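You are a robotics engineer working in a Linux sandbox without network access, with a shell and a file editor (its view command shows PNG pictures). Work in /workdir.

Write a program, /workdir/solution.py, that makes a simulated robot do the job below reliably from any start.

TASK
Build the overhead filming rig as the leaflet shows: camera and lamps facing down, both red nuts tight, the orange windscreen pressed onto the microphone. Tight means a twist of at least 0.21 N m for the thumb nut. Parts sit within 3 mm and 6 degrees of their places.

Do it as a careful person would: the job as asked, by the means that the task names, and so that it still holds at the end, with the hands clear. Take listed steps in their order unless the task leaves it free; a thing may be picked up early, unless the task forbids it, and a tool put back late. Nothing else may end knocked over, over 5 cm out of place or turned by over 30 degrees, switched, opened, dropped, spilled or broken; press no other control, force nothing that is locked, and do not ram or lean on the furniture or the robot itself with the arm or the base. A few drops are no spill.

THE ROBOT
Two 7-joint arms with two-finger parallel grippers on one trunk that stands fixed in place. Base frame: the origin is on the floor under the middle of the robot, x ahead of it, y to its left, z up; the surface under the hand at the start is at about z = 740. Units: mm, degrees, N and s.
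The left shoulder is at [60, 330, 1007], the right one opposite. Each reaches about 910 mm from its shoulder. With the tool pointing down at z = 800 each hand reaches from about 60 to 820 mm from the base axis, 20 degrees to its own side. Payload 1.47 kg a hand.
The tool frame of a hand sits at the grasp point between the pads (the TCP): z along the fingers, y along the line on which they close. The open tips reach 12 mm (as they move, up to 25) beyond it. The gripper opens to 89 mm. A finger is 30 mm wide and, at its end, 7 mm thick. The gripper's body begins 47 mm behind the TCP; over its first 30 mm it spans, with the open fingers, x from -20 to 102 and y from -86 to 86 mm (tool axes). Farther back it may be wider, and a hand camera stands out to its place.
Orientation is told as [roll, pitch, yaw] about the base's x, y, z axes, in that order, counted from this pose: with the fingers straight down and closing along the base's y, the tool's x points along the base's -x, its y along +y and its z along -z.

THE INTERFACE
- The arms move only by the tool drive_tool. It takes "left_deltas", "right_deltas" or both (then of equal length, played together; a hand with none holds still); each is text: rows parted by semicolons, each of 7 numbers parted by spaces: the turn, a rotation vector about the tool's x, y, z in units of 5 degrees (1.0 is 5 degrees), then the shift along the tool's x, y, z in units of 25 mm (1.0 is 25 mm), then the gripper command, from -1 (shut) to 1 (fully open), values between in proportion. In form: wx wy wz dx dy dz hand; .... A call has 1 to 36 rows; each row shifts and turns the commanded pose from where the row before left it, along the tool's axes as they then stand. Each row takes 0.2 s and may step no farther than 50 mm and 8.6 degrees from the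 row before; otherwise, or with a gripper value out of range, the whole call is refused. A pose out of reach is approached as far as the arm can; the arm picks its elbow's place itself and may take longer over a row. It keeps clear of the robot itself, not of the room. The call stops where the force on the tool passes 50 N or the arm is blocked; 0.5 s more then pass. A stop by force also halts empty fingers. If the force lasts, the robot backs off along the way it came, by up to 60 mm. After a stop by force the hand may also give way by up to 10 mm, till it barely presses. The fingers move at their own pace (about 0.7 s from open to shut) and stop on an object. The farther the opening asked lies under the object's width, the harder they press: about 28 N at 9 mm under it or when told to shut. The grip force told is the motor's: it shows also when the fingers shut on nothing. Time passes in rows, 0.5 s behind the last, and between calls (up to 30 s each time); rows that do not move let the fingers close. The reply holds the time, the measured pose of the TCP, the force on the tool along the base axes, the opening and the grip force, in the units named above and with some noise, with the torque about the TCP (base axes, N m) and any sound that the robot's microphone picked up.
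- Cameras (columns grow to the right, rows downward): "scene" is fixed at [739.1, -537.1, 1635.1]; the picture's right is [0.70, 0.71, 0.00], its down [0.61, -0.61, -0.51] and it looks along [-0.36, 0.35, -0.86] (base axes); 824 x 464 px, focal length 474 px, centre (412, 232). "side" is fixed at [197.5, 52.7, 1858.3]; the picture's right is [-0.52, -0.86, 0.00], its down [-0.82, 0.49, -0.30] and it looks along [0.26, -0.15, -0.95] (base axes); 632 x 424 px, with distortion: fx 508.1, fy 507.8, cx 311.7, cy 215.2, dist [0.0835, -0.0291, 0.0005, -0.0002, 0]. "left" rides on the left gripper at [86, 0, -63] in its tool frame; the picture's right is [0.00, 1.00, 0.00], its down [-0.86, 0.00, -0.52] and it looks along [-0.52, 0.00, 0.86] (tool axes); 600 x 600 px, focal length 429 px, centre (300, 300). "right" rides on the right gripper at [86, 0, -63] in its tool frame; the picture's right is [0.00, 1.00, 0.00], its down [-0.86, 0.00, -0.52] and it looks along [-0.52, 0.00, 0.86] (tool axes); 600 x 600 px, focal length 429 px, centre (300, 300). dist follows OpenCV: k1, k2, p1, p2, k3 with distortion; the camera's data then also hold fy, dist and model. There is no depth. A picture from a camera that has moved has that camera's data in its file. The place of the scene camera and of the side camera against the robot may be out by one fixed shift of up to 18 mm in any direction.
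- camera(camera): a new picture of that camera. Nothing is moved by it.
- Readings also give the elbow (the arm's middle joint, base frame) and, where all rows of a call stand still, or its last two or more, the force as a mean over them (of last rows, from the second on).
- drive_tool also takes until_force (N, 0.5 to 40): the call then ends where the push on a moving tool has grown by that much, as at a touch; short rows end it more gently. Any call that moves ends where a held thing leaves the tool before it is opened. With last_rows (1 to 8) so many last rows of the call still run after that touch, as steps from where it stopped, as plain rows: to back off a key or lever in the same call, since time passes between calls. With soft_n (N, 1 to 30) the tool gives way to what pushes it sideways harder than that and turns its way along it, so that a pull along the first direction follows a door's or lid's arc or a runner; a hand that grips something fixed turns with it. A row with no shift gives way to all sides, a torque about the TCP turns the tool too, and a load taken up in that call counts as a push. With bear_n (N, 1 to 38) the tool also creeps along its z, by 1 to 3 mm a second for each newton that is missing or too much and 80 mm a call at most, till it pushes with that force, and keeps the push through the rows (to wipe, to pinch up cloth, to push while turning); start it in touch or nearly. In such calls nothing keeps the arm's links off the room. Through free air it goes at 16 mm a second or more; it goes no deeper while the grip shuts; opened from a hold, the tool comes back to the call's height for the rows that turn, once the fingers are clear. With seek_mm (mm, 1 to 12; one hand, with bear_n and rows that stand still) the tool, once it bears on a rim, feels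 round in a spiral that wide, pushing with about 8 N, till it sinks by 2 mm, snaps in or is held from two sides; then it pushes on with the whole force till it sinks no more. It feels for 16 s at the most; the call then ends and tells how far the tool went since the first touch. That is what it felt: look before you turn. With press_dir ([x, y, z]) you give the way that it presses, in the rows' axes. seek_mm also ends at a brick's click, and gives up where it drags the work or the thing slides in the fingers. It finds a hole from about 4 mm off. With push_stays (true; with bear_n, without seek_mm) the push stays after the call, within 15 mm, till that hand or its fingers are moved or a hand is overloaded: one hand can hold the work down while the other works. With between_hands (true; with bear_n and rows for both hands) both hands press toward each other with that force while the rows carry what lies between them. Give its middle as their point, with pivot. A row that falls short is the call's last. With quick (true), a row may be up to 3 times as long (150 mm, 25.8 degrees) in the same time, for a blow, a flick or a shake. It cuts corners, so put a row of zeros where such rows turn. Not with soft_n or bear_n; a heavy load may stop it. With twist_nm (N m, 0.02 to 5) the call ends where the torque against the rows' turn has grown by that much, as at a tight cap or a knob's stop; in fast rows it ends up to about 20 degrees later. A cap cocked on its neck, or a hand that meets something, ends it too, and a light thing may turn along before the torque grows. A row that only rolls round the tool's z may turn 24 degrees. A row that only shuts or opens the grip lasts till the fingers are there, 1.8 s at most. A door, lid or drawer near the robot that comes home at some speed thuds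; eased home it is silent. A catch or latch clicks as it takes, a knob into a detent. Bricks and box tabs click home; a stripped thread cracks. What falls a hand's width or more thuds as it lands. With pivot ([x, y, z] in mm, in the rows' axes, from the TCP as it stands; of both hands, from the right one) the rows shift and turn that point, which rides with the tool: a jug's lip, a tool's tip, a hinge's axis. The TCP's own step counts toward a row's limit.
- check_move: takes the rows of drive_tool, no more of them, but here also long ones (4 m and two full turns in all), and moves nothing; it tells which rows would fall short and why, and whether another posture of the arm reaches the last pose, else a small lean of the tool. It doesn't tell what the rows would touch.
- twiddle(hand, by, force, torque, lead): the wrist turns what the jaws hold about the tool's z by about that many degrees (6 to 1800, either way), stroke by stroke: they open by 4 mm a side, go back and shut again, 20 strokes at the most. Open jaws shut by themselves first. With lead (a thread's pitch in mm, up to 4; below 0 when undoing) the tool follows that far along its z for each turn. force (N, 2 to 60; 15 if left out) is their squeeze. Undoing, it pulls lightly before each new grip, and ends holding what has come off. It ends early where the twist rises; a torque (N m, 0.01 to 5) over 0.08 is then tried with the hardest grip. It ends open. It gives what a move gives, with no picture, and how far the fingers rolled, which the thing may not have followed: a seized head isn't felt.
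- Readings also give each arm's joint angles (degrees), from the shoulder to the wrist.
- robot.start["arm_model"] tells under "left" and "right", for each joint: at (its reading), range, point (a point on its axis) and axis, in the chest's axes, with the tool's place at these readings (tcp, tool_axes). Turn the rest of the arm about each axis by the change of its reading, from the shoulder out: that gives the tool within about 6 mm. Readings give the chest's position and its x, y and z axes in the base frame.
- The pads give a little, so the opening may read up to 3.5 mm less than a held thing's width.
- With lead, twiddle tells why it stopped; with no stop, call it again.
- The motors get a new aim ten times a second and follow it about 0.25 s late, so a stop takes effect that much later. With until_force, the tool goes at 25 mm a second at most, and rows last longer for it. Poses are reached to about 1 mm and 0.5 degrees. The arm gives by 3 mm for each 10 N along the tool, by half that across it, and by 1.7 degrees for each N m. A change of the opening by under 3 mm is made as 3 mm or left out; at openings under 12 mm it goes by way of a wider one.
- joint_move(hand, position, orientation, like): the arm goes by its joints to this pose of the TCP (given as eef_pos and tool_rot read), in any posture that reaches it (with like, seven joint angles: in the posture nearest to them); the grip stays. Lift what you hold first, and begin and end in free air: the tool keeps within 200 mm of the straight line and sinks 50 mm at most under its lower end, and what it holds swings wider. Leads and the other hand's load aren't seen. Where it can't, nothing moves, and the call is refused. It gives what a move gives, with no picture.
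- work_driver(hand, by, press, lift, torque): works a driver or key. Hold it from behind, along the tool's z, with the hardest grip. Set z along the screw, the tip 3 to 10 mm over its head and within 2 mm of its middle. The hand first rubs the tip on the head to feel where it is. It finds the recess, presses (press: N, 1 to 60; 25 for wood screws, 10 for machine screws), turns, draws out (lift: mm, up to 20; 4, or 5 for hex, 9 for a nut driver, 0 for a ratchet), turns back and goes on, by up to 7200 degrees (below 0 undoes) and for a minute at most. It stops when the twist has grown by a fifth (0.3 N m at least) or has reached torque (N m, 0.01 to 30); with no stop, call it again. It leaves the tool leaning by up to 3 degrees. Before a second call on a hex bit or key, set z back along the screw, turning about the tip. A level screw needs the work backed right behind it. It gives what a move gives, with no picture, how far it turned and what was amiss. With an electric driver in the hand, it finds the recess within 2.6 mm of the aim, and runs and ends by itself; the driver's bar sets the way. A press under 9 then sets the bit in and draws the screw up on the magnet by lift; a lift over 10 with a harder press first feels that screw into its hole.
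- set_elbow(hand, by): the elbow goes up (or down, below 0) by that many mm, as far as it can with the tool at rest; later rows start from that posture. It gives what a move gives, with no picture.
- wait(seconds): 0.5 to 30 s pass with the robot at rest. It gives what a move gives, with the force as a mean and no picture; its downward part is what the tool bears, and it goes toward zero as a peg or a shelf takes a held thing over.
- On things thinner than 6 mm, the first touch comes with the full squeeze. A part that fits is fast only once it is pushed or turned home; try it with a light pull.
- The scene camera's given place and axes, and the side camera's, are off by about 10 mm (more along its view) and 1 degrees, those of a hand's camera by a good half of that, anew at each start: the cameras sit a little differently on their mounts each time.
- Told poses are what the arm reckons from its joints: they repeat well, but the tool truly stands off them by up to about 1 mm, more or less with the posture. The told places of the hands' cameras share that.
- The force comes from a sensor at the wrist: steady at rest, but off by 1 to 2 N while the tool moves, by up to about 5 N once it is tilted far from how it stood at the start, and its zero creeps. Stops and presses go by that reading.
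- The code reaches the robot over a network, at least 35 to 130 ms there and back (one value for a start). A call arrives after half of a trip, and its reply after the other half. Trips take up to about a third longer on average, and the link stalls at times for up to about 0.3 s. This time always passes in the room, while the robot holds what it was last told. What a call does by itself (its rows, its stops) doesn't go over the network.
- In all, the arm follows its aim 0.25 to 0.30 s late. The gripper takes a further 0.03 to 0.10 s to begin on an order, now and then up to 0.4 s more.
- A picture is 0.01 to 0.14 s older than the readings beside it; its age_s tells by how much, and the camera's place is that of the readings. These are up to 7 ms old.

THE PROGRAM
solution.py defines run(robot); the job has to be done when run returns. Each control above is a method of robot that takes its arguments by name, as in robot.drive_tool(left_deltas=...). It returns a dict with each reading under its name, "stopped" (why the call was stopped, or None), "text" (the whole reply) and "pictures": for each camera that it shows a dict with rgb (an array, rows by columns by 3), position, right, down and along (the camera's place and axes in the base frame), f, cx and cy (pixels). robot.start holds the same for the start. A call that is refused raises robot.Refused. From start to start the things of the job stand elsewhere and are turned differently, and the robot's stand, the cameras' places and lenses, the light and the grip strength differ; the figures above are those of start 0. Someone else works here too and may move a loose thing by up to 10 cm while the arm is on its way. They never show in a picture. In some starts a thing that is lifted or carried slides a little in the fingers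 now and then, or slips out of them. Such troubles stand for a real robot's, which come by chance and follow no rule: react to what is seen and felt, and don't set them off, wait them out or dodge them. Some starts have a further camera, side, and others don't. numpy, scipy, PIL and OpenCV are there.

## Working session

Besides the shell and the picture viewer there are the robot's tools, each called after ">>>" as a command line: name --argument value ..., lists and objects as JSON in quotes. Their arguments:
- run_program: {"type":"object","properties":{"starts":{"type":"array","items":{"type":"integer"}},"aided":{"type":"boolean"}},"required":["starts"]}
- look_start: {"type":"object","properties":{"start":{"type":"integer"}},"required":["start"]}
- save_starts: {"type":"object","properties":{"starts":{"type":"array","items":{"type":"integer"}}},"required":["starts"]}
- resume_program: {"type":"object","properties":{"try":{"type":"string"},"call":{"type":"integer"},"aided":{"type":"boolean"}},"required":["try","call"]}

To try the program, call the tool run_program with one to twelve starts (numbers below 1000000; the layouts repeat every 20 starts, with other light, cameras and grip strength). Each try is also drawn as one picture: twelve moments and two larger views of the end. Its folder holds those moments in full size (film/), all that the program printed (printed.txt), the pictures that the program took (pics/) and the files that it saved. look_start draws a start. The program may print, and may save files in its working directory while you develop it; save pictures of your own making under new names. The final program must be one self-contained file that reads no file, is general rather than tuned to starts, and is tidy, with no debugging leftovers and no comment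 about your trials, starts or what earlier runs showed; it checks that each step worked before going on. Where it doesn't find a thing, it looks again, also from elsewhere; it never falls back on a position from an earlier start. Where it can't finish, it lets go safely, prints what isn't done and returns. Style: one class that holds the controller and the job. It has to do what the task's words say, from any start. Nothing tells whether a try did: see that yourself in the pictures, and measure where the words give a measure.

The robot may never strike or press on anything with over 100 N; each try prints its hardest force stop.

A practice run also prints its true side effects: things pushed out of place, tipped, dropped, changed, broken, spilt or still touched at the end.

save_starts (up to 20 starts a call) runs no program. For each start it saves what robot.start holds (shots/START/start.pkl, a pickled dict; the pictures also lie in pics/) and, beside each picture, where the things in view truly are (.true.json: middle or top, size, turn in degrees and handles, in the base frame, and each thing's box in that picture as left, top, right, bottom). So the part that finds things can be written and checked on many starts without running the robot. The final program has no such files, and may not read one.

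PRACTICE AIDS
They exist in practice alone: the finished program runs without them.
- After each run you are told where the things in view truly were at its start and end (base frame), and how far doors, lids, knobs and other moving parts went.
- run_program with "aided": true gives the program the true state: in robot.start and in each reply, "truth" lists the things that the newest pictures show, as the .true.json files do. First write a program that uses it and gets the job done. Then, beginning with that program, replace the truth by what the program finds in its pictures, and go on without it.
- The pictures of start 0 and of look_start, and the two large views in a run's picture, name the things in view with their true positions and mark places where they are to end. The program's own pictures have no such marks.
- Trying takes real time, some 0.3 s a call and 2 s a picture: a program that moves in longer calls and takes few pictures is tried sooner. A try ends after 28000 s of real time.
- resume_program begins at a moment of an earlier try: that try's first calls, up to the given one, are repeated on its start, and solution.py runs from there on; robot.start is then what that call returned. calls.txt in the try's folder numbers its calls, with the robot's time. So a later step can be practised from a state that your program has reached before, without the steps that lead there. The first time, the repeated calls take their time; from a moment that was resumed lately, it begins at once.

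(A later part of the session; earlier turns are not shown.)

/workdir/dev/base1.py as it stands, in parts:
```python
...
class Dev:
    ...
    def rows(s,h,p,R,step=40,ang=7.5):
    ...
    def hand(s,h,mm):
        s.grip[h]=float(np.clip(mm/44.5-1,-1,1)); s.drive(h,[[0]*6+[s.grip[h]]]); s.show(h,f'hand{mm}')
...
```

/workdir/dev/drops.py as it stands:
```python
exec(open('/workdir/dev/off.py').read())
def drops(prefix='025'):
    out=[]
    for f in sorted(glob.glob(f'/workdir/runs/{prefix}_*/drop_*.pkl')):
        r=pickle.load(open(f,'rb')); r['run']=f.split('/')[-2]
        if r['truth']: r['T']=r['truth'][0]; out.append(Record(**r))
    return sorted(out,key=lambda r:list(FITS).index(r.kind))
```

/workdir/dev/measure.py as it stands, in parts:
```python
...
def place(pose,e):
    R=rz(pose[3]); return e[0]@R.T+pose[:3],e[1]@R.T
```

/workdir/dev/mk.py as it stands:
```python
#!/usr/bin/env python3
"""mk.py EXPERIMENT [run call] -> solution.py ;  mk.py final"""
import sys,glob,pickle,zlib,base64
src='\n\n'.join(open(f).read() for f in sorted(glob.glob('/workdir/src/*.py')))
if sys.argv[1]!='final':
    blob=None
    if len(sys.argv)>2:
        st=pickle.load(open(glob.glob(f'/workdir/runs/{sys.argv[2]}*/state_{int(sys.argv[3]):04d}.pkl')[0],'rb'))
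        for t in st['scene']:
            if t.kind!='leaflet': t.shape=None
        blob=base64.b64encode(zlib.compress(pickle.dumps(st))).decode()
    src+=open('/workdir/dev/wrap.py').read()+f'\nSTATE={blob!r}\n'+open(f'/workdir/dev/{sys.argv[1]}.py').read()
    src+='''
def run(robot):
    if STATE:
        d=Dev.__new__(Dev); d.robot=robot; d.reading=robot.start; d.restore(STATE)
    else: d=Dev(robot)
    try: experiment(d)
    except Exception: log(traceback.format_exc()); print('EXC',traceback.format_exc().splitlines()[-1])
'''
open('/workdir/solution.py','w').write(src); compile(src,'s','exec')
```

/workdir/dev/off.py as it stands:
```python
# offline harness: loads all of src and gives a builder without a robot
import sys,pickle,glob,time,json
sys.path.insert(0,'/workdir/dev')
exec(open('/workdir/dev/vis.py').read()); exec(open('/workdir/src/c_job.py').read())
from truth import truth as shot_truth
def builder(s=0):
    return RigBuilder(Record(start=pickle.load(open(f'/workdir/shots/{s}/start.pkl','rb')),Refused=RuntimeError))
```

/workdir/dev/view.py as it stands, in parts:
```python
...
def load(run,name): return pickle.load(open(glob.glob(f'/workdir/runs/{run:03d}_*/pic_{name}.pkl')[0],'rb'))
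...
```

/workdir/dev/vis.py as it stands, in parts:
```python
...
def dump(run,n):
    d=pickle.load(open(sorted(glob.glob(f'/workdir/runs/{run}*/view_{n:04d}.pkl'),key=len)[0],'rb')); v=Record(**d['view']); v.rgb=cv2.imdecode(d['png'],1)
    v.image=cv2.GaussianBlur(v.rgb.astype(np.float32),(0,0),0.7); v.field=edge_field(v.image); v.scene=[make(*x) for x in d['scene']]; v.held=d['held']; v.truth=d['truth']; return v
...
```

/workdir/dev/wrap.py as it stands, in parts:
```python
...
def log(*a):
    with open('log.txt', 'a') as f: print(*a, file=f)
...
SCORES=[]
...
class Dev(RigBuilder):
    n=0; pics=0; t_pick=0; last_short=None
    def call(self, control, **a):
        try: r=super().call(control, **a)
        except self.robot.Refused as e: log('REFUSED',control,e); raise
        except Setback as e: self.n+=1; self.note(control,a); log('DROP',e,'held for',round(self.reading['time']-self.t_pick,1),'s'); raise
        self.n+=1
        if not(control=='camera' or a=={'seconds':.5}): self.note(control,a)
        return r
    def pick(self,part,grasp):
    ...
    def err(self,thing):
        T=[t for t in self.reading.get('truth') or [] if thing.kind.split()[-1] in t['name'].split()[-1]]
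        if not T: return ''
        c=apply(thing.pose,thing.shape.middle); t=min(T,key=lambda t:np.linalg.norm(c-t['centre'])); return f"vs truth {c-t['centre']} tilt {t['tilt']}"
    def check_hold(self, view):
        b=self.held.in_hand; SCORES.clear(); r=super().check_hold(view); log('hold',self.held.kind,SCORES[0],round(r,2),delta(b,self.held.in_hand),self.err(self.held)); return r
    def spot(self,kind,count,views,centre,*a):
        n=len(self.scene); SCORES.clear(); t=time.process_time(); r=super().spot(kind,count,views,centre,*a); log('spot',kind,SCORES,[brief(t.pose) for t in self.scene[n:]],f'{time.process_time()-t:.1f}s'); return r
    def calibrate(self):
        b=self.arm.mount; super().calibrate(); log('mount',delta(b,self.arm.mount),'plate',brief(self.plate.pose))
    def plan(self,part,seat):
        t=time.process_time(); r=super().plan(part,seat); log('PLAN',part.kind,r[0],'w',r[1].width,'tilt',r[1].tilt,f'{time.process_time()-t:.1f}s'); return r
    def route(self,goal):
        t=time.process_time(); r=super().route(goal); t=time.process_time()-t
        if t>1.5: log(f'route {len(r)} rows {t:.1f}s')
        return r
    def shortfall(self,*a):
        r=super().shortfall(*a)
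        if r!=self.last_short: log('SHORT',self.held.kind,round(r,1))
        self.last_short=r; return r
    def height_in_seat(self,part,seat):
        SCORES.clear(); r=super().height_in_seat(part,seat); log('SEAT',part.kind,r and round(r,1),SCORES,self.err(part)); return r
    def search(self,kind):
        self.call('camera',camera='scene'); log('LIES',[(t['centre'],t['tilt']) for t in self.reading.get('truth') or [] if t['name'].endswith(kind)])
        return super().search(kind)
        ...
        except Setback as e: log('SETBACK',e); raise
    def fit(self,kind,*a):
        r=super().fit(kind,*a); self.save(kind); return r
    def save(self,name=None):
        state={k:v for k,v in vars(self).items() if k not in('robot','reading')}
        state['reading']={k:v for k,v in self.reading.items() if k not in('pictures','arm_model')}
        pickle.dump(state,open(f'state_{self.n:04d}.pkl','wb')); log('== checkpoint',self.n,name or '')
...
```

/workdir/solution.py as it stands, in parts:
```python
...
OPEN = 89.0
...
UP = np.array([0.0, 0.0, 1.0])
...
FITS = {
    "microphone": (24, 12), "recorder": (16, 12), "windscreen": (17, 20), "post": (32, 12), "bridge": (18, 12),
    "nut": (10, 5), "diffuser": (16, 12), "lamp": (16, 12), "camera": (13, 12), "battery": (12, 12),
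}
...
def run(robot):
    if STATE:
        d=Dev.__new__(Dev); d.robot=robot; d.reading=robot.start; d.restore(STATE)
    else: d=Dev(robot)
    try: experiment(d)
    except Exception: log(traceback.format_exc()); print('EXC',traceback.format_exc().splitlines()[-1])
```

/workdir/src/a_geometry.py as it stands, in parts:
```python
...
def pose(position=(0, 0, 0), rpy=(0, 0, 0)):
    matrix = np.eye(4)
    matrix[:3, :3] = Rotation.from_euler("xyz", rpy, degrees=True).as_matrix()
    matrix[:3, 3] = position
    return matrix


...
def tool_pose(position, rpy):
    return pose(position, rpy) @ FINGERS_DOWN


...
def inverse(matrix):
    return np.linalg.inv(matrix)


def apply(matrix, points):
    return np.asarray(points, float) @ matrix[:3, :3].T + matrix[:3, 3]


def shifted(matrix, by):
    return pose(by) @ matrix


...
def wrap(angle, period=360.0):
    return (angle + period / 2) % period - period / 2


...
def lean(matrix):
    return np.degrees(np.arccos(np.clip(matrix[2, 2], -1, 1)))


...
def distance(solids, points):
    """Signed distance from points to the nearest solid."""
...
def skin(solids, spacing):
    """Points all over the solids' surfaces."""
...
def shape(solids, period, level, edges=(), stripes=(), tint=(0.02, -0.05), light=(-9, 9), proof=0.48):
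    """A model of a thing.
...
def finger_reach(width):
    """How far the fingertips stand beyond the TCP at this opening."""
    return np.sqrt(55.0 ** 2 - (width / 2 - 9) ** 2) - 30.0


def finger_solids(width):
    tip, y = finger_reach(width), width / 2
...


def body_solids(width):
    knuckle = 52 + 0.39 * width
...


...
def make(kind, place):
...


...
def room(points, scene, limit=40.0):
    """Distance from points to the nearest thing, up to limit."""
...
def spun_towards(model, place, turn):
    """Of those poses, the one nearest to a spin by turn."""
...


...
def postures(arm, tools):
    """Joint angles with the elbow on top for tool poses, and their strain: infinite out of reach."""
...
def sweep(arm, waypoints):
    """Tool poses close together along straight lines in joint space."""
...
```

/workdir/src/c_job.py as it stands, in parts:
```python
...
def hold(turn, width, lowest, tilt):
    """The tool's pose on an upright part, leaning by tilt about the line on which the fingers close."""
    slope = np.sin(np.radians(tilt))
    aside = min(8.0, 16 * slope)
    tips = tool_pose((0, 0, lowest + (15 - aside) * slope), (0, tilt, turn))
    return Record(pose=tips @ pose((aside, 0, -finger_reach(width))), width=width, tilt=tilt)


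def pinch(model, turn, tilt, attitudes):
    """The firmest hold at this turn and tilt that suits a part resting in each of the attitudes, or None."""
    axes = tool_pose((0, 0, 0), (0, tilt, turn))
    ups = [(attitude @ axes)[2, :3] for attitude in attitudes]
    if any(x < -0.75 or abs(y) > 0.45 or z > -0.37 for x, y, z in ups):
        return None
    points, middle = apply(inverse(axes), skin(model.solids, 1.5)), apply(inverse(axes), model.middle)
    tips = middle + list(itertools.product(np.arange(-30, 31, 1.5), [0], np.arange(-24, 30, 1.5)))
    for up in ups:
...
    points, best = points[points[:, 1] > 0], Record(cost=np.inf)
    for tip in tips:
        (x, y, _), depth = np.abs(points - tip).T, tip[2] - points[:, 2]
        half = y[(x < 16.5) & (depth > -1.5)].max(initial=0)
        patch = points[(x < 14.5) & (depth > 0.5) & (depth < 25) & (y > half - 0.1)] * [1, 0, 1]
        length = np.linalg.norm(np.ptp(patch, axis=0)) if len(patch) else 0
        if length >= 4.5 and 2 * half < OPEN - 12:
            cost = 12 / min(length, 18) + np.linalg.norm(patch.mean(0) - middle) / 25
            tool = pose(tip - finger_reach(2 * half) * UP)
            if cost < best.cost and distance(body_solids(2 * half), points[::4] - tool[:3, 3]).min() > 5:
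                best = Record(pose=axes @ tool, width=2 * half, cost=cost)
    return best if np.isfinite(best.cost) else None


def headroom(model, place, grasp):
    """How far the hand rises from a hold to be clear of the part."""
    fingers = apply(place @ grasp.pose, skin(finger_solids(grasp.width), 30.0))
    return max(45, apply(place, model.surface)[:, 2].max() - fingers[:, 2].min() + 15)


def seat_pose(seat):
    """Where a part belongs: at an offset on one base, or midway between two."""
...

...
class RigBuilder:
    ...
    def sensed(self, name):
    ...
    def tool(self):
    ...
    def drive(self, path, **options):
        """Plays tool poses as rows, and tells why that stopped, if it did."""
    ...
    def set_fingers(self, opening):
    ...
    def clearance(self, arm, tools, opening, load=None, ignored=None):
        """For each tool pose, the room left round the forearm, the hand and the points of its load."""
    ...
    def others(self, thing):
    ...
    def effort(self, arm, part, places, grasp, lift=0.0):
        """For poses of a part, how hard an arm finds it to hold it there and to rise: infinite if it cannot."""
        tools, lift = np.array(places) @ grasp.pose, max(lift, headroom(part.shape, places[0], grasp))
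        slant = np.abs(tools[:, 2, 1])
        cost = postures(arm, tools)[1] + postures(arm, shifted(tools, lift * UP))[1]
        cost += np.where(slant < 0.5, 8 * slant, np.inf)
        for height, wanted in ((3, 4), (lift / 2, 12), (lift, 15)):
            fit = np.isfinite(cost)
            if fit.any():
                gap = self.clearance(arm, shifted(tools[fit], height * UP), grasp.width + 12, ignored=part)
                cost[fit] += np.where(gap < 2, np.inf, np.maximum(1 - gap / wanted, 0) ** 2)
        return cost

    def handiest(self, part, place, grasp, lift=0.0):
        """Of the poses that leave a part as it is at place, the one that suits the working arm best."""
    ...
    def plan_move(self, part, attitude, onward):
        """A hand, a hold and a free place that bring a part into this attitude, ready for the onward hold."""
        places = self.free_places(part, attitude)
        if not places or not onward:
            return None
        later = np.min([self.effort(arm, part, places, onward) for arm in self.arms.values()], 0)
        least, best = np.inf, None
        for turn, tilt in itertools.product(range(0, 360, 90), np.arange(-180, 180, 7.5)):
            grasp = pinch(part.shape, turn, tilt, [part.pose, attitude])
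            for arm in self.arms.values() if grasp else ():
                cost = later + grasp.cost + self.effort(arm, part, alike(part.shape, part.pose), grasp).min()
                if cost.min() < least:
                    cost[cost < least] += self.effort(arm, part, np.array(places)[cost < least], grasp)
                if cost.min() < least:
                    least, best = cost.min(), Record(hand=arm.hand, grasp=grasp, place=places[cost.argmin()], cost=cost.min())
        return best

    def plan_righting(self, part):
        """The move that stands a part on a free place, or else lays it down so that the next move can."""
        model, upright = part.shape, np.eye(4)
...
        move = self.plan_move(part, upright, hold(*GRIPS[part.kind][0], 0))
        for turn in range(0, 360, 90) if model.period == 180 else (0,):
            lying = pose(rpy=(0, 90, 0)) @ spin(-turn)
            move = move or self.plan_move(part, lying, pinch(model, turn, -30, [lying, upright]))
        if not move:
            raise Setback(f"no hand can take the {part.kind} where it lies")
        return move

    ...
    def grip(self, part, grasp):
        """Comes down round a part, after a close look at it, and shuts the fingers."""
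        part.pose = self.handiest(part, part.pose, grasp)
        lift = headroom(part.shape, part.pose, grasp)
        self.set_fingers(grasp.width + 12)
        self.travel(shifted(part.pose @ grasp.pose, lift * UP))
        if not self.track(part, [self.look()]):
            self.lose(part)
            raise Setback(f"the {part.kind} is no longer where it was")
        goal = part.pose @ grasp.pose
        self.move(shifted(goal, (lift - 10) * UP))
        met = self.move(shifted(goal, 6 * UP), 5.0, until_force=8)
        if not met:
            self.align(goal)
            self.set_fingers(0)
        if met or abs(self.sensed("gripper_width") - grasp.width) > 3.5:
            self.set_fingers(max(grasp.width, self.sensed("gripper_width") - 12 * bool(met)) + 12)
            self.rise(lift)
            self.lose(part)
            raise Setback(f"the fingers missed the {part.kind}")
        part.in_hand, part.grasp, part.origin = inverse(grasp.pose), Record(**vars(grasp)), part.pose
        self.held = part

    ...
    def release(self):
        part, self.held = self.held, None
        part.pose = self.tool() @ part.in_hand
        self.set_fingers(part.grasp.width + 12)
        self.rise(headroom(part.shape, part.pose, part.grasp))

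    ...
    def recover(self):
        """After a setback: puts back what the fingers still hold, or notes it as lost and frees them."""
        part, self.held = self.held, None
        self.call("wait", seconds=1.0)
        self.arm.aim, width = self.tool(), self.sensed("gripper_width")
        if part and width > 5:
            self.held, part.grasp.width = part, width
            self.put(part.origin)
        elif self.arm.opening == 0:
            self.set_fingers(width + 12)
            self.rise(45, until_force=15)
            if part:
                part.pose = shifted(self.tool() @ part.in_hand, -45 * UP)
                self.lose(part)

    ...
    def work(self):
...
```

```bash
cd /workdir && cat > dev/t13.py <<'EOF'
exec(open('/workdir/dev/drops.py').read())
D=drops(); PP=pickle.load(open('v/poses.pkl','rb')); ims=[]
for i in [int(a) for a in sys.argv[1:]]:
    r=D[i]; v=dump(r.run,r.near[0]); B=builder(int(r.run.split('start')[1])); B.scene=v.scene
    part=make(r.kind,PP[i]); model=part.shape
    part.pose = spun_towards(model, part.pose, np.degrees(np.arctan2(-part.pose[2, 1], -part.pose[2, 0])))
    print(i,r.kind,r.T['centre'],'up',part.pose[2,:3].round(2))
    for turn,tilt in itertools.product(range(0,360,90),np.arange(-180,180,15)):
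        g=pinch(model,turn,tilt,[part.pose])
        if g:
            T=part.pose@g.pose; o=f"  {turn} {np.sign(T[2,0])*(180-lean(T)):.0f} w{g.width:.0f}"
            for a in B.arms.values():
                if np.isfinite(postures(a,[T])[1][0]):
                    T3=shifted(T,3*UP); o+=f" {a.hand[0]} {B.clearance(a,[T3],g.width+12)[0]:.1f}"
            pts=apply(shifted(T,3*UP),skin(finger_solids(g.width+12),6)); gaps={t.kind:room(pts,[t]).min() for t in B.scene}; k=min(gaps,key=gaps.get)
            print(o,k,round(gaps[k],1),end=';')
    print()
EOF
OMP_NUM_THREADS=1 python3 dev/t13.py 21 22 62 66
```

```text
21 post [473.0, 276.0, 763.0] up [-0.98  0.05 -0.18]
  0 -35 w20 l -4.6 frame tray -1.9;  0 -20 w20 l -2.0 frame tray -2.0;  0 -5 w20 l -2.0 frame tray -2.0;  0 11 w20 l -1.9 frame tray -1.9;  0 26 w20 frame tray -1.8;  0 41 w20 frame tray -1.7;  0 56 w20 frame tray -1.9;  180 -41 w20 frame tray -1.7;  180 -26 w20 frame tray -1.8;  180 -11 w20 l -1.9 frame tray -1.9;  180 5 w20 frame tray -2.0;  180 20 w20 frame tray -2.0;  180 35 w20 frame tray -1.9;  180 50 w20 frame tray -2.0;  180 64 w20 frame tray 6.8;
22 post [572.0, 181.0, 766.0] up [-1.    0.03 -0.04]
  0 -43 w20 l -6.0 plate -2.8;  0 -28 w20 l -2.9 plate -2.9;  0 -13 w20 l -2.5 plate -2.5;  0 3 w20 l -2.5 r -2.5 plate -2.5;  0 17 w20 l -2.5 r -2.5 plate -2.5;  0 32 w20 l -2.5 r -2.5 plate -2.5;  0 47 w20 l -2.6 r -2.6 plate -2.6;  0 62 w20 l -2.5 r -2.5 plate -2.5;  180 -47 w20 l -12.9 r -12.9 plate -2.6;  180 -32 w20 l -2.5 r -2.5 plate -2.5;  180 -17 w20 l -2.5 r -2.5 plate -2.5;  180 -3 w20 l -2.5 r -2.5 plate -2.5;  180 13 w20 l -2.5 plate -2.5;  180 28 w20 l -2.9 plate -2.9;  180 43 w20 l -2.8 plate -2.8;  180 58 w20 l -3.0 plate -3.0;
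62 camera [377.0, -149.0, 772.0] up [-0.38  0.81 -0.44]
  90 64 w60 l -7.3 camera tray -1.9;  90 -48 w60 l -6.8 camera tray -1.9;  90 -36 w60 l -1.2 r -1.2 camera tray -1.2;  90 -26 w60 l -1.5 r -1.5 camera tray -1.5;  90 22 w60 l -1.9 r -1.9 camera tray -1.9;  90 28 w60 l -1.4 r -1.4 camera tray -1.4;  90 38 w60 l -1.4 r -1.4 camera tray -1.4;  90 50 w60 l -2.8 camera tray -1.9;  270 -50 w60 l -11.8 r -11.8 camera tray -1.9;  270 -38 w60 l -5.6 r -5.6 camera tray -1.4;  270 -28 w60 l -1.4 r -1.4 camera tray -1.4;  270 -22 w60 l -1.9 r -1.9 camera tray -1.9;  270 26 w60 l -1.5 r -1.5 camera tray -1.5;  270 36 w60 l -1.6 r -1.6 camera tray -1.6;  270 48 w60 l -1.9 camera tray -1.9;  270 61 w60 l -1.3 camera tray -1.3;
66 battery [588.0, -22.0, 762.0] up [-0.17 -0.99 -0.01]
  90 -45 w33 r -2.6 plate -1.5;  90 -31 w33 r 0.3 plate 0.3;  90 -17 w33 l 1.4 r 1.4 plate 1.4;  90 10 w33 l -1.1 r -1.1 plate -1.1;  90 18 w33 l -0.8 r -0.8 plate -0.8;  90 32 w33 l -1.7 r -1.7 plate -1.7;  90 46 w33 l -1.5 plate -1.5;  90 61 w33 l -1.3 plate -1.3;  270 -46 w33 l -12.1 plate -1.5;  270 -32 w33 l -1.7 r -1.7 plate -1.7;  270 -18 w33 l -0.8 r -0.8 plate -0.8;  270 -10 w33 l -1.1 r -1.1 plate -1.1;  270 17 w33 l 1.4 r 1.4 plate 1.4;  270 31 w33 r 0.3 plate 0.3;  270 45 w33 r -1.5 plate -1.5;  270 60 w33 r -5.3 plate -2.1;
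```

```bash
cd /workdir && python3 - <<'EOF'
p='src/c_job.py'; s=open(p).read()
def rep(a,b,new):
    global s
    i=s.index(a); j=s.index(b,i) if b else len(s)
    s=s[:i]+new+s[j:]
def sub(a,b,n=1):
    global s
    assert s.count(a)==n,(a,s.count(a)); s=s.replace(a,b)
rep('def pinch(','def headroom(','''def pinch(part, turn, tilt, attitude, scene=()):
    """The firmest hold at this turn and tilt that takes a part where it rests and sets it down in attitude, or None."""
    axes = tool_pose((0, 0, 0), (0, tilt, turn))
    ups = [(place @ axes)[2, :3] for place in (part.pose, attitude)]
    if any(x < -0.75 or abs(y) > 0.45 or z > -0.37 for x, y, z in ups):
        return None
    points, middle = apply(inverse(axes), skin(part.shape.solids, 1.5)), apply(inverse(axes), part.shape.middle)
    tips = middle + list(itertools.product(np.arange(-42, 43, 1.5), [0], np.arange(-30, 42, 1.5)))
    for up in ups:
        tips = tips[tips @ up - np.abs(up) @ (15, 25, 0) > (points @ up).min() + 1]
    points, holds = points[points[:, 1] > 0], []
    for tip in tips:
        (x, y, _), depth = np.abs(points - tip).T, tip[2] - points[:, 2]
        half = y[(x < 16.5) & (depth > -1.5)].max(initial=0)
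        patch = points[(x < 14.5) & (depth > 0.5) & (depth < 25) & (y > half - 0.1)] * [1, 0, 1]
        length = np.linalg.norm(np.ptp(patch, axis=0)) if len(patch) else 0
        if length >= 4.5 and 2 * half < OPEN - 12:
            cost = 12 / min(length, 18) + np.linalg.norm(patch.mean(0) - middle) / 25
            holds += [Record(pose=axes @ pose(tip - finger_reach(2 * half) * UP), width=2 * half,
                             opening=2 * half + play, cost=cost + 1 - play / 12) for play in (12, 6)]
    for grasp in sorted(holds, key=lambda option: option.cost):
        fingers = apply(part.pose @ grasp.pose, skin(finger_solids(grasp.opening), 6.0))
        if (room(fingers, scene).min() > 0.5 and room(fingers + 3 * UP, scene).min() > 2
                and distance(body_solids(grasp.width), apply(inverse(grasp.pose), part.shape.surface)).min() > 5):
            return grasp
    return None


''')
sub("width=width, tilt=tilt)","width=width, opening=width + 12, tilt=tilt)")
sub("grasp.width + 12, ignored=part)","grasp.opening, ignored=part)")
sub("grasp = pinch(part.shape, turn, tilt, [part.pose, attitude])","grasp = pinch(part, turn, tilt, attitude, self.others(part))")
sub("pinch(model, turn, -30, [lying, upright])","pinch(make(part.kind, lying), turn, -30, upright)")
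sub("        self.set_fingers(grasp.width + 12)\n        self.travel","        self.set_fingers(grasp.opening)\n        self.travel")
sub('''self.set_fingers(max(grasp.width, self.sensed("gripper_width") - 12 * bool(met)) + 12)''','''self.set_fingers(max(grasp.opening, self.sensed("gripper_width") + 5))''')
sub("self.set_fingers(part.grasp.width + 12)","self.set_fingers(part.grasp.opening)")
sub("            self.held, part.grasp.width = part, width\n","            self.held, part.grasp.width, part.grasp.opening = part, width, width + 12\n")
open(p,'w').write(s)
EOF
export OMP_NUM_THREADS=1; time python3 dev/t11.py
```

```text
1 micr t86 [l w14 g1.2 c1.6 -33>52 lean0] OK 4s
2 micr t13 OK 0s
6 reco t90 [r w20 g0.7 c1.8 -20>67 lean0] OK 3s
11 wind t90 [r w27 g1.6 c2.7 -21>67 lean0] OK 3s
13 wind t90 [l w27 g0.7 c2.4 -29>60 lean0] OK 2s
18 post t90 [r w20 g0.8 c2.1 -21>-22 lean90] [l w20 g0.8 c1.0 45>-45 lean0] OK 9s
21 post t96 [l w20 g0.9 c2.2 -5>-15 lean90] [r w20 g0.8 c0.9 45>-45 lean0] OK 11s
22 post t90 [r w20 g1.1 c1.5 -40>52 lean0] OK 4s
23 post t91 [r w20 g0.8 c1.2 -36>52 lean0] OK 4s
29 nut t90 [l w28 g1.0 c2.4 -23>67 lean0] OK 2s
33 nut t90 [l w28 g1.4 c2.3 -30>60 lean0] OK 2s
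35 nut t180 [r w28 g1.1 c3.3 67>-23 lean90] [l w28 g2.5 c2.7 52>-38 lean0] OK 5s
38 diff t152 [r w34 g1.3 c2.2 32>-30 lean90] [l w42 g1.3 c1.4 45>-45 lean0] OK 7s
42 diff t140 [l w34 g1.2 c1.8 35>-15 lean90] [r w42 g1.3 c1.4 45>-45 lean0] OK 7s
43 diff t180 [l w34 g1.3 c2.8 52>-38 lean90] [r w42 g1.3 c1.6 52>-38 lean0] OK 6s
44 diff t73 [r w42 g1.4 c1.5 -43>30 lean0] OK 3s
45 diff t73 [r w42 g1.3 c1.5 -28>45 lean0] OK 3s
50 lamp t64 [r w40 g0.8 c3.1 31>-22 lean0] OK 4s
51 lamp t90 [l w40 g0.9 c2.7 -23>67 lean0] OK 2s
53 lamp t90 [r w40 g0.9 c4.0 -26>67 lean0] OK 2s
56 lamp t43 OK 0s
59 came t8 OK 0s
62 came t119 [l w60 g0.9 c4.5 -24>-38 lean90] [l w60 g0.7 c1.0 -38>52 lean0] OK 12s
63 batt t78 [r w33 g0.8 c3.5 14>-8 lean90] [r w33 g1.0 c1.3 -38>52 lean0] OK 8s
64 batt t75 [l w33 g1.0 c2.0 -33>-22 lean90] [r w33 g1.0 c1.1 52>-38 lean0] OK 9s
65 batt t90 [l w33 g1.0 c1.5 55>-38 lean0] OK 1s
66 batt t90 [l w33 g2.5 c4.0 46>-45 lean0] OK 2s
67 batt t180 [l w12 g0.9 c2.7 51>-38 lean90] [r w12 g0.9 c1.2 45>-45 lean0] OK 3s
68 batt t90 [l w33 g1.0 c1.4 -37>52 lean0] OK 1s
real	1m1.679s
user	2m0.771s
sys	0m0.475s
```

```bash
cd /workdir && python3 - <<'EOF'
p='dev/wrap.py'; s=open(p).read()
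def rep(a,b,new):
    global s
    i=s.index(a); j=s.index(b,i) if b else len(s)
    s=s[:i]+new+s[j:]
s=s.replace("log('hold',self.held.kind,SCORES[0],round(r,2),","log('hold',self.held.kind,SCORES[0],max(SCORES),")
s=s.replace("def calibrate(self):\n        b=self.arm.mount; super().calibrate();","def calibrate(self,h):\n        b=self.arm.mount; super().calibrate(h);")
s=s.replace('''return f"vs truth {c-t['centre']} tilt {t['tilt']}"''','''return f"vs truth {c-t['centre']} tilt {lean(thing.pose):.0f}/{t['tilt']}"''')
rep("    def plan(","    def route(",'''    def plan(self,part,seat):
        t=time.process_time(); r=super().plan(part,seat); log('PLAN',part.kind,r and (r.hand,'w',r.grasp.width,'tilt',r.grasp.tilt),f'{time.process_time()-t:.1f}s'); return r
    def plan_righting(self,part):
        t=time.process_time(); m=super().plan_righting(part); sg=lambda T: np.sign(T[2,0])*(180-lean(T))
        log(f"RIGHT {part.kind} {m.hand[0]} w{m.grasp.width:.0f}/{m.grasp.opening:.0f} g{m.grasp.cost:.1f} c{m.cost:.1f} {sg(part.pose@m.grasp.pose):.0f}>{sg(m.place@m.grasp.pose):.0f} lean {lean(part.pose):.0f}>{lean(m.place):.0f} at {m.place[:3,3]} {time.process_time()-t:.0f}s"); return m
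    def examine(self,kind,spot,guesses=()):
        t=time.process_time(); n=self.n; SCORES.clear(); r=super().examine(kind,spot,guesses)
        pickle.dump(dict(kind=kind,spot=spot,guesses=list(guesses),first=n,last=self.n,found=r and self.scene[-1].pose,truth=self.reading.get('truth')),open(f'exam_{self.n:04d}.pkl','wb'))
        log('EXAM',self.n,kind,spot,r,SCORES[-2:],self.err(self.scene[-1]) if r else '',f'{time.process_time()-t:.0f}s'); return r
''')
rep("    def search(","    def fit(",'''    def search(self,kind,home):
        self.call('camera',camera='scene'); log('LIES',kind,'last seen',self.last_seen,[(t['centre'],t['tilt']) for t in self.reading.get('truth') or [] if t['name'].endswith(kind)])
        return super().search(kind,home)
    def advance(self,*a):
        try: return super().advance(*a)
        except Setback as e: log('SETBACK',e); raise
    chance=0; tossed=False
    def bring(self,seat):
        if not self.tossed and self.rng.random()<self.chance*(.5 if self.held.kind=='bridge' else 1): self.tossed=True; self.toss(seat)
        return super().bring(seat)
    def toss(self,seat):
        part,arm=self.held,self.arm; lift=FITS[part.kind][0]+28
        way=[arm.aim]+self.route(shifted(self.handiest(part,seat_pose(seat),part.grasp,lift)@part.grasp.pose,lift*UP)); path=sweep(arm,postures(arm,way)[0])
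        dist=np.r_[0,np.cumsum(np.linalg.norm(np.diff(path[:,:3,3],axis=0),axis=1))]
        k=int(np.clip(np.searchsorted(dist,self.rng.uniform(-.2,1)*dist[-1]),2,len(path)-3))
        self.drive(path[:k-2]); self.held=None; rows=[]
        for i,g in enumerate(path[k-2:k+3]):
            st=inverse(arm.aim)@g; arm.aim=g
            if i==1: arm.opening=min(part.grasp.width+14,89)
            rows.append(" ".join(f"{x:.5f}" for x in (*Rotation.from_matrix(st[:3,:3]).as_rotvec(degrees=True)/5,*st[:3,3]/25,2*arm.opening/OPEN-1)))
        self.call('drive_tool',**{f'{arm.hand}_deltas':'; '.join(rows)}); arm.aim=self.tool(); self.call('wait',seconds=1); self.set_fingers(0)
        self.held=part; log('TOSS',part.kind,path[k][:3,3]); self.save('toss'); self.call('wait',seconds=.5)
''')
s=s.replace("r=super().fit(kind,*a); self.save(kind); return r","self.tossed=False; r=super().fit(kind,*a); self.save(kind); return r")
s=s.replace("n=0; pics=0;","import random; rng=random.Random(0); n=0; pics=0;")
open(p,'w').write(s)
EOF
cat > dev/e1.py <<'EOF'
def experiment(d):
    d.work(); log('END')
EOF
cat > dev/e5.py <<'EOF'
def experiment(d):
    d.rng=d.random.Random(int(d.reading['left_eef_pos'][0]*10)+SEED); d.chance=0.55
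    d.work(); log('END')
SEED=0
EOF
cat dev/lg dev/ls; python3 dev/mk.py e1
```

```text
#!/bin/bash
# lg [run-prefix] : log of the newest (or given) run
d=$(ls -d /workdir/runs/${1}* | tail -1); cat $d/log.txt
#!/bin/bash
# ls [run-prefix] : log without the plain call lines
/workdir/dev/lg $1 | grep -vE '^  #' | cut -c1-${2:-200}
```

>>> run_program --starts '[43,58,59,30,37,41,46,47]' --aided true

```text
start 43: the program ran to its end; ended at 1178 s after 669 calls; force stops 0; side effects: none; picture: runs/027_start43/film.png
truly, at the start (base frame, mm): filming plate middle [633.0, 75.0, 764.0], turned -178.0 degrees; camera bridge middle [496.0, 448.0, 764.0], turned -10.0 degrees; square post middle [542.0, 342.0, 833.0], turned -91.0 degrees; lamp diffuser middle [451.0, -206.0, 756.0], turned -90.0 degrees; puck lamp middle [556.0, -206.0, 764.0], turned -90.0 degrees; square post middle [541.0, 277.0, 833.0], turned -91.0 degrees; lamp diffuser middle [451.0, -281.0, 756.0], turned -90.0 degrees; puck lamp middle [556.0, -281.0, 764.0], turned -90.0 degrees; video camera middle [351.0, -227.0, 765.0], turned -90.0 degrees; camera battery middle [351.0, -342.0, 759.0], turned -90.0 degrees; sound recorder middle [504.0, -356.0, 770.0], turned 0.0 degrees; microphone middle [451.0, 278.0, 784.0], turned -91.0 degrees; thumb nut middle [317.0, 350.0, 752.0], turned -91.0 degrees; thumb nut middle [316.0, 282.0, 752.0], turned -91.0 degrees; microphone windscreen middle [402.0, 344.0, 761.0], turned -91.0 degrees; camera tray middle [456.0, -281.0, 748.0], turned -90.0 degrees
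truly, at the end (base frame, mm): filming plate middle [634.0, 75.0, 764.0], turned -178.0 degrees; camera bridge middle [635.0, 50.0, 924.0], turned -177.0 degrees; square post middle [510.0, 45.0, 845.0], turned -89.0 degrees; lamp diffuser middle [705.0, 53.0, 920.0], turned -11.0 degrees; puck lamp middle [705.0, 53.0, 937.0], turned -176.0 degrees; square post middle [759.0, 55.0, 845.0], turned -179.0 degrees; lamp diffuser middle [565.0, 46.0, 920.0], turned 171.0 degrees; puck lamp middle [565.0, 47.0, 937.0], turned -10.0 degrees; video camera middle [635.0, 50.0, 933.0], turned 3.0 degrees; camera battery middle [635.0, 50.0, 957.0], turned 3.0 degrees; sound recorder middle [725.0, 148.0, 782.0], turned 2.0 degrees; microphone middle [531.0, 140.0, 796.0], turned -148.0 degrees; thumb nut middle [510.0, 45.0, 932.0], turned -103.0 degrees; thumb nut middle [759.0, 55.0, 932.0], turned 31.0 degrees; microphone windscreen middle [530.0, 141.0, 837.0], turned -105.0 degrees; frame tray middle [433.0, 363.0, 754.0], turned -91.0 degrees
Trying again, as the post did not stay in its seat.
Trying again, as the lamp slipped in the fingers.
The rig is built.

start 58: the program ran to its end; ended at 884 s after 546 calls; force stops 0; side effects: none; picture: runs/027_start58/film.png
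truly, at the start (base frame, mm): filming plate middle [652.0, 74.0, 764.0], turned 7.0 degrees; camera bridge middle [575.0, 453.0, 763.0], turned 178.0 degrees; square post middle [727.0, 320.0, 833.0], turned -90.0 degrees; lamp diffuser middle [594.0, -254.0, 756.0], turned -88.0 degrees; puck lamp middle [698.0, -250.0, 764.0], turned -88.0 degrees; square post middle [727.0, 255.0, 833.0], turned -90.0 degrees; lamp diffuser middle [596.0, -329.0, 756.0], turned -88.0 degrees; puck lamp middle [701.0, -325.0, 764.0], turned -88.0 degrees; video camera middle [494.0, -277.0, 765.0], turned -88.0 degrees; camera battery middle [498.0, -392.0, 759.0], turned -88.0 degrees; sound recorder middle [651.0, -402.0, 770.0], turned 2.0 degrees; microphone middle [637.0, 256.0, 784.0], turned -90.0 degrees; thumb nut middle [502.0, 327.0, 752.0], turned -90.0 degrees; thumb nut middle [502.0, 259.0, 752.0], turned -90.0 degrees; microphone windscreen middle [587.0, 321.0, 761.0], turned -90.0 degrees; frame tray middle [617.0, 341.0, 754.0], turned -90.0 degrees
truly, at the end (base frame, mm): filming plate middle [652.0, 74.0, 764.0], turned 7.0 degrees; camera bridge middle [649.0, 100.0, 925.0], turned 8.0 degrees; square post middle [526.0, 84.0, 845.0], turned -173.0 degrees; lamp diffuser middle [719.0, 110.0, 921.0], turned -3.0 degrees; puck lamp middle [719.0, 110.0, 937.0], turned -37.0 degrees; square post middle [773.0, 115.0, 845.0], turned -83.0 degrees; lamp diffuser middle [580.0, 92.0, 921.0], turned -140.0 degrees; puck lamp middle [580.0, 92.0, 937.0], turned -21.0 degrees; video camera middle [650.0, 101.0, 933.0], turned -172.0 degrees; camera battery middle [650.0, 102.0, 957.0], turned 8.0 degrees; sound recorder middle [567.0, -7.0, 782.0], turned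 7.0 degrees; microphone middle [760.0, 17.0, 796.0], turned -157.0 degrees; thumb nut middle [526.0, 85.0, 933.0], turned -112.0 degrees; thumb nut middle [772.0, 116.0, 932.0], turned -37.0 degrees; microphone windscreen middle [760.0, 17.0, 837.0], turned 171.0 degrees; camera tray middle [601.0, -328.0, 748.0], turned -88.0 degrees
The rig is built.

start 59: the program ran to its end; ended at 876 s after 494 calls; force stops 0; side effects: none; picture: runs/027_start59/film.png
truly, at the start (base frame, mm): filming plate middle [626.0, -27.0, 764.0], turned -94.0 degrees; camera bridge middle [683.0, 398.0, 763.0], turned 13.0 degrees; square post middle [702.0, 260.0, 833.0], turned -90.0 degrees; lamp diffuser middle [600.0, -256.0, 756.0], turned -89.0 degrees; puck lamp middle [705.0, -255.0, 764.0], turned -89.0 degrees; square post middle [702.0, 195.0, 833.0], turned -90.0 degrees; lamp diffuser middle [600.0, -331.0, 756.0], turned -89.0 degrees; puck lamp middle [705.0, -330.0, 764.0], turned -89.0 degrees; video camera middle [500.0, -277.0, 765.0], turned -89.0 degrees; camera battery middle [501.0, -392.0, 759.0], turned -89.0 degrees; sound recorder middle [654.0, -406.0, 770.0], turned 1.0 degrees; microphone middle [612.0, 194.0, 784.0], turned -90.0 degrees; thumb nut middle [477.0, 263.0, 752.0], turned -90.0 degrees; thumb nut middle [477.0, 195.0, 752.0], turned -90.0 degrees; microphone windscreen middle [562.0, 259.0, 761.0], turned -90.0 degrees; camera tray middle [605.0, -331.0, 748.0], turned -89.0 degrees
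truly, at the end (base frame, mm): filming plate middle [626.0, -27.0, 764.0], turned -94.0 degrees; camera bridge middle [651.0, -29.0, 924.0], turned 86.0 degrees; square post middle [642.0, -153.0, 845.0], turned -6.0 degrees; lamp diffuser middle [656.0, 41.0, 920.0], turned -4.0 degrees; puck lamp middle [656.0, 42.0, 937.0], turned -126.0 degrees; square post middle [660.0, 96.0, 845.0], turned 175.0 degrees; lamp diffuser middle [646.0, -99.0, 920.0], turned 147.0 degrees; puck lamp middle [647.0, -100.0, 937.0], turned -50.0 degrees; video camera middle [652.0, -28.0, 933.0], turned -94.0 degrees; camera battery middle [652.0, -28.0, 957.0], turned 86.0 degrees; sound recorder middle [563.0, 73.0, 782.0], turned 86.0 degrees; microphone middle [549.0, -122.0, 796.0], turned 175.0 degrees; thumb nut middle [642.0, -153.0, 932.0], turned -123.0 degrees; thumb nut middle [660.0, 96.0, 932.0], turned 178.0 degrees; microphone windscreen middle [549.0, -122.0, 837.0], turned -20.0 degrees; camera tray middle [605.0, -331.0, 748.0], turned -89.0 degrees
The rig is built.

start 30: the program ran to its end; ended at 890 s after 543 calls; force stops 0; side effects: none; picture: runs/027_start30/film.png
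truly, at the start (base frame, mm): filming plate middle [624.0, 115.0, 764.0], turned -179.0 degrees; camera bridge middle [586.0, 502.0, 764.0], turned -9.0 degrees; square post middle [599.0, 378.0, 833.0], turned -92.0 degrees; lamp diffuser middle [487.0, -187.0, 756.0], turned -87.0 degrees; puck lamp middle [592.0, -182.0, 764.0], turned -87.0 degrees; square post middle [597.0, 313.0, 833.0], turned -92.0 degrees; lamp diffuser middle [491.0, -262.0, 756.0], turned -87.0 degrees; puck lamp middle [596.0, -257.0, 764.0], turned -87.0 degrees; video camera middle [388.0, -211.0, 765.0], turned -87.0 degrees; camera battery middle [393.0, -326.0, 759.0], turned -87.0 degrees; sound recorder middle [547.0, -334.0, 770.0], turned 3.0 degrees; microphone middle [507.0, 317.0, 784.0], turned -92.0 degrees; thumb nut middle [375.0, 392.0, 752.0], turned -92.0 degrees; thumb nut middle [372.0, 324.0, 752.0], turned -92.0 degrees; microphone windscreen middle [459.0, 384.0, 761.0], turned -92.0 degrees; camera tray middle [496.0, -262.0, 748.0], turned -87.0 degrees
truly, at the end (base frame, mm): filming plate middle [624.0, 115.0, 764.0], turned -179.0 degrees; camera bridge middle [624.0, 90.0, 924.0], turned -179.0 degrees; square post middle [499.0, 87.0, 845.0], turned 90.0 degrees; lamp diffuser middle [695.0, 91.0, 920.0], turned -10.0 degrees; puck lamp middle [695.0, 92.0, 937.0], turned -130.0 degrees; square post middle [749.0, 92.0, 845.0], turned -90.0 degrees; lamp diffuser middle [554.0, 88.0, 920.0], turned 4.0 degrees; puck lamp middle [554.0, 89.0, 937.0], turned 34.0 degrees; video camera middle [625.0, 90.0, 933.0], turned 1.0 degrees; camera battery middle [625.0, 90.0, 957.0], turned 1.0 degrees; sound recorder middle [717.0, 187.0, 782.0], turned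 1.0 degrees; microphone middle [522.0, 183.0, 796.0], turned -164.0 degrees; thumb nut middle [500.0, 87.0, 932.0], turned 122.0 degrees; thumb nut middle [749.0, 93.0, 932.0], turned 148.0 degrees; microphone windscreen middle [522.0, 183.0, 837.0], turned 0.0 degrees; frame tray middle [490.0, 402.0, 754.0], turned -92.0 degrees
The rig is built.

start 37: the program ran to its end; ended at 819 s after 498 calls; force stops 0; side effects: none; picture: runs/027_start37/film.png
truly, at the start (base frame, mm): filming plate middle [591.0, -108.0, 764.0], turned 166.0 degrees; camera bridge middle [566.0, 339.0, 764.0], turned 1.0 degrees; square post middle [710.0, 242.0, 833.0], turned -89.0 degrees; lamp diffuser middle [600.0, -325.0, 756.0], turned -89.0 degrees; puck lamp middle [705.0, -324.0, 764.0], turned -89.0 degrees; square post middle [711.0, 177.0, 833.0], turned -89.0 degrees; lamp diffuser middle [601.0, -400.0, 756.0], turned -89.0 degrees; puck lamp middle [706.0, -399.0, 764.0], turned -89.0 degrees; video camera middle [500.0, -346.0, 765.0], turned -89.0 degrees; camera battery middle [501.0, -461.0, 759.0], turned -89.0 degrees; sound recorder middle [654.0, -475.0, 770.0], turned 1.0 degrees; microphone middle [621.0, 175.0, 784.0], turned -89.0 degrees; thumb nut middle [484.0, 243.0, 752.0], turned -89.0 degrees; thumb nut middle [486.0, 175.0, 752.0], turned -89.0 degrees; microphone windscreen middle [570.0, 240.0, 761.0], turned -89.0 degrees; camera tray middle [606.0, -400.0, 748.0], turned -89.0 degrees
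truly, at the end (base frame, mm): filming plate middle [591.0, -108.0, 764.0], turned 166.0 degrees; camera bridge middle [585.0, -133.0, 924.0], turned 166.0 degrees; square post middle [463.0, -102.0, 845.0], turned -106.0 degrees; lamp diffuser middle [652.0, -150.0, 920.0], turned -103.0 degrees; puck lamp middle [652.0, -150.0, 937.0], turned -31.0 degrees; square post middle [706.0, -163.0, 845.0], turned -15.0 degrees; lamp diffuser middle [518.0, -115.0, 920.0], turned -88.0 degrees; puck lamp middle [518.0, -115.0, 937.0], turned 30.0 degrees; video camera middle [586.0, -132.0, 933.0], turned -14.0 degrees; camera battery middle [586.0, -133.0, 957.0], turned -14.0 degrees; sound recorder middle [700.0, -63.0, 782.0], turned -15.0 degrees; microphone middle [510.0, -16.0, 796.0], turned -73.0 degrees; thumb nut middle [463.0, -102.0, 932.0], turned -26.0 degrees; thumb nut middle [706.0, -163.0, 932.0], turned -146.0 degrees; microphone windscreen middle [510.0, -16.0, 837.0], turned -163.0 degrees; camera tray middle [606.0, -400.0, 748.0], turned -89.0 degrees
The rig is built.

start 41: the program ran to its end; ended at 756 s after 492 calls; force stops 0; side effects: none; picture: runs/027_start41/film.png
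truly, at the start (base frame, mm): filming plate middle [535.0, 110.0, 764.0], turned -6.0 degrees; camera bridge middle [489.0, 567.0, 761.0], turned -40.0 degrees; square post middle [648.0, 418.0, 833.0], turned -89.0 degrees; lamp diffuser middle [544.0, -87.0, 756.0], turned -88.0 degrees; puck lamp middle [649.0, -84.0, 764.0], turned -88.0 degrees; square post middle [649.0, 353.0, 833.0], turned -89.0 degrees; lamp diffuser middle [546.0, -162.0, 756.0], turned -88.0 degrees; puck lamp middle [651.0, -159.0, 764.0], turned -88.0 degrees; video camera middle [445.0, -110.0, 765.0], turned -88.0 degrees; camera battery middle [448.0, -225.0, 759.0], turned -88.0 degrees; sound recorder middle [601.0, -235.0, 770.0], turned 2.0 degrees; microphone middle [559.0, 351.0, 784.0], turned -89.0 degrees; thumb nut middle [423.0, 418.0, 752.0], turned -89.0 degrees; thumb nut middle [424.0, 350.0, 752.0], turned -89.0 degrees; microphone windscreen middle [508.0, 415.0, 761.0], turned -89.0 degrees; frame tray middle [537.0, 436.0, 754.0], turned -89.0 degrees
truly, at the end (base frame, mm): filming plate middle [535.0, 110.0, 764.0], turned -6.0 degrees; camera bridge middle [537.0, 135.0, 924.0], turned 174.0 degrees; square post middle [413.0, 148.0, 845.0], turned 82.0 degrees; lamp diffuser middle [607.0, 128.0, 920.0], turned -154.0 degrees; puck lamp middle [607.0, 128.0, 937.0], turned -111.0 degrees; square post middle [662.0, 121.0, 845.0], turned -97.0 degrees; lamp diffuser middle [468.0, 142.0, 920.0], turned -140.0 degrees; puck lamp middle [469.0, 143.0, 937.0], turned -37.0 degrees; video camera middle [538.0, 135.0, 933.0], turned 174.0 degrees; camera battery middle [538.0, 135.0, 957.0], turned 174.0 degrees; sound recorder middle [432.0, 51.0, 782.0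], turned -6.0 degrees; microphone middle [627.0, 29.0, 796.0], turned -111.0 degrees; thumb nut middle [413.0, 148.0, 932.0], turned -124.0 degrees; thumb nut middle [662.0, 121.0, 932.0], turned -138.0 degrees; microphone windscreen middle [627.0, 29.0, 837.0], turned -81.0 degrees; frame tray middle [537.0, 436.0, 754.0], turned -89.0 degrees
The rig is built.

start 46: the program ran to its end; ended at 791 s after 529 calls; force stops 0; side effects: none; picture: runs/027_start46/film.png
truly, at the start (base frame, mm): filming plate middle [543.0, -92.0, 764.0], turned 1.0 degrees; camera bridge middle [628.0, 309.0, 763.0], turned -30.0 degrees; square post middle [667.0, 167.0, 833.0], turned -94.0 degrees; lamp diffuser middle [541.0, -275.0, 756.0], turned -89.0 degrees; puck lamp middle [646.0, -273.0, 764.0], turned -89.0 degrees; square post middle [663.0, 102.0, 833.0], turned -94.0 degrees; lamp diffuser middle [543.0, -350.0, 756.0], turned -89.0 degrees; puck lamp middle [648.0, -348.0, 764.0], turned -89.0 degrees; video camera middle [442.0, -297.0, 765.0], turned -89.0 degrees; camera battery middle [444.0, -412.0, 759.0], turned -89.0 degrees; sound recorder middle [597.0, -424.0, 770.0], turned 1.0 degrees; microphone middle [573.0, 108.0, 784.0], turned -94.0 degrees; thumb nut middle [442.0, 186.0, 752.0], turned -94.0 degrees; thumb nut middle [438.0, 118.0, 752.0], turned -94.0 degrees; microphone windscreen middle [527.0, 176.0, 761.0], turned -94.0 degrees; frame tray middle [558.0, 194.0, 754.0], turned -94.0 degrees
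truly, at the end (base frame, mm): filming plate middle [543.0, -92.0, 764.0], turned 1.0 degrees; camera bridge middle [543.0, -67.0, 924.0], turned -179.0 degrees; square post middle [418.0, -68.0, 845.0], turned -1.0 degrees; lamp diffuser middle [613.0, -66.0, 920.0], turned -118.0 degrees; puck lamp middle [614.0, -66.0, 937.0], turned 180.0 degrees; square post middle [668.0, -65.0, 845.0], turned -91.0 degrees; lamp diffuser middle [474.0, -67.0, 920.0], turned -73.0 degrees; puck lamp middle [474.0, -67.0, 937.0], turned 30.0 degrees; video camera middle [544.0, -67.0, 933.0], turned -179.0 degrees; camera battery middle [544.0, -66.0, 957.0], turned 1.0 degrees; sound recorder middle [449.0, -163.0, 782.0], turned 1.0 degrees; microphone middle [644.0, -161.0, 796.0], turned -178.0 degrees; thumb nut middle [418.0, -68.0, 932.0], turned -97.0 degrees; thumb nut middle [668.0, -65.0, 932.0], turned -151.0 degrees; microphone windscreen middle [643.0, -161.0, 837.0], turned -63.0 degrees; camera tray middle [548.0, -350.0, 748.0], turned -89.0 degrees
Trying again, as the nut is no longer where it was.
The rig is built.

start 47: the program ran to its end; ended at 869 s after 499 calls; force stops 0; side effects: none; picture: runs/027_start47/film.png
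truly, at the start (base frame, mm): filming plate middle [448.0, 49.0, 764.0], turned -91.0 degrees; camera bridge middle [547.0, 449.0, 762.0], turned 178.0 degrees; square post middle [579.0, 351.0, 833.0], turned -100.0 degrees; lamp diffuser middle [444.0, -201.0, 756.0], turned -90.0 degrees; puck lamp middle [549.0, -201.0, 764.0], turned -90.0 degrees; square post middle [567.0, 287.0, 833.0], turned -100.0 degrees; lamp diffuser middle [444.0, -276.0, 756.0], turned -90.0 degrees; puck lamp middle [549.0, -276.0, 764.0], turned -90.0 degrees; video camera middle [344.0, -221.0, 765.0], turned -90.0 degrees; camera battery middle [344.0, -336.0, 759.0], turned -90.0 degrees; sound recorder middle [497.0, -351.0, 770.0], turned 0.0 degrees; microphone middle [478.0, 304.0, 784.0], turned -100.0 degrees; thumb nut middle [358.0, 397.0, 752.0], turned -100.0 degrees; thumb nut middle [346.0, 330.0, 752.0], turned -100.0 degrees; microphone windscreen middle [441.0, 377.0, 761.0], turned -100.0 degrees; camera tray middle [449.0, -276.0, 748.0], turned -90.0 degrees
truly, at the end (base frame, mm): filming plate middle [448.0, 49.0, 764.0], turned -91.0 degrees; camera bridge middle [474.0, 48.0, 924.0], turned 89.0 degrees; square post middle [471.0, -76.0, 845.0], turned 177.0 degrees; lamp diffuser middle [475.0, 119.0, 920.0], turned -62.0 degrees; puck lamp middle [476.0, 119.0, 937.0], turned 103.0 degrees; square post middle [476.0, 174.0, 845.0], turned 177.0 degrees; lamp diffuser middle [472.0, -21.0, 920.0], turned -2.0 degrees; puck lamp middle [472.0, -21.0, 937.0], turned -122.0 degrees; video camera middle [474.0, 48.0, 933.0], turned -91.0 degrees; camera battery middle [474.0, 47.0, 957.0], turned -91.0 degrees; sound recorder middle [380.0, 146.0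, 782.0], turned 89.0 degrees; microphone middle [376.0, -49.0, 796.0], turned 165.0 degrees; thumb nut middle [471.0, -76.0, 932.0], turned 33.0 degrees; thumb nut middle [476.0, 174.0, 932.0], turned -72.0 degrees; microphone windscreen middle [376.0, -49.0, 837.0], turned 93.0 degrees; frame tray middle [474.0, 391.0, 754.0], turned -100.0 degrees
The rig is built.
```

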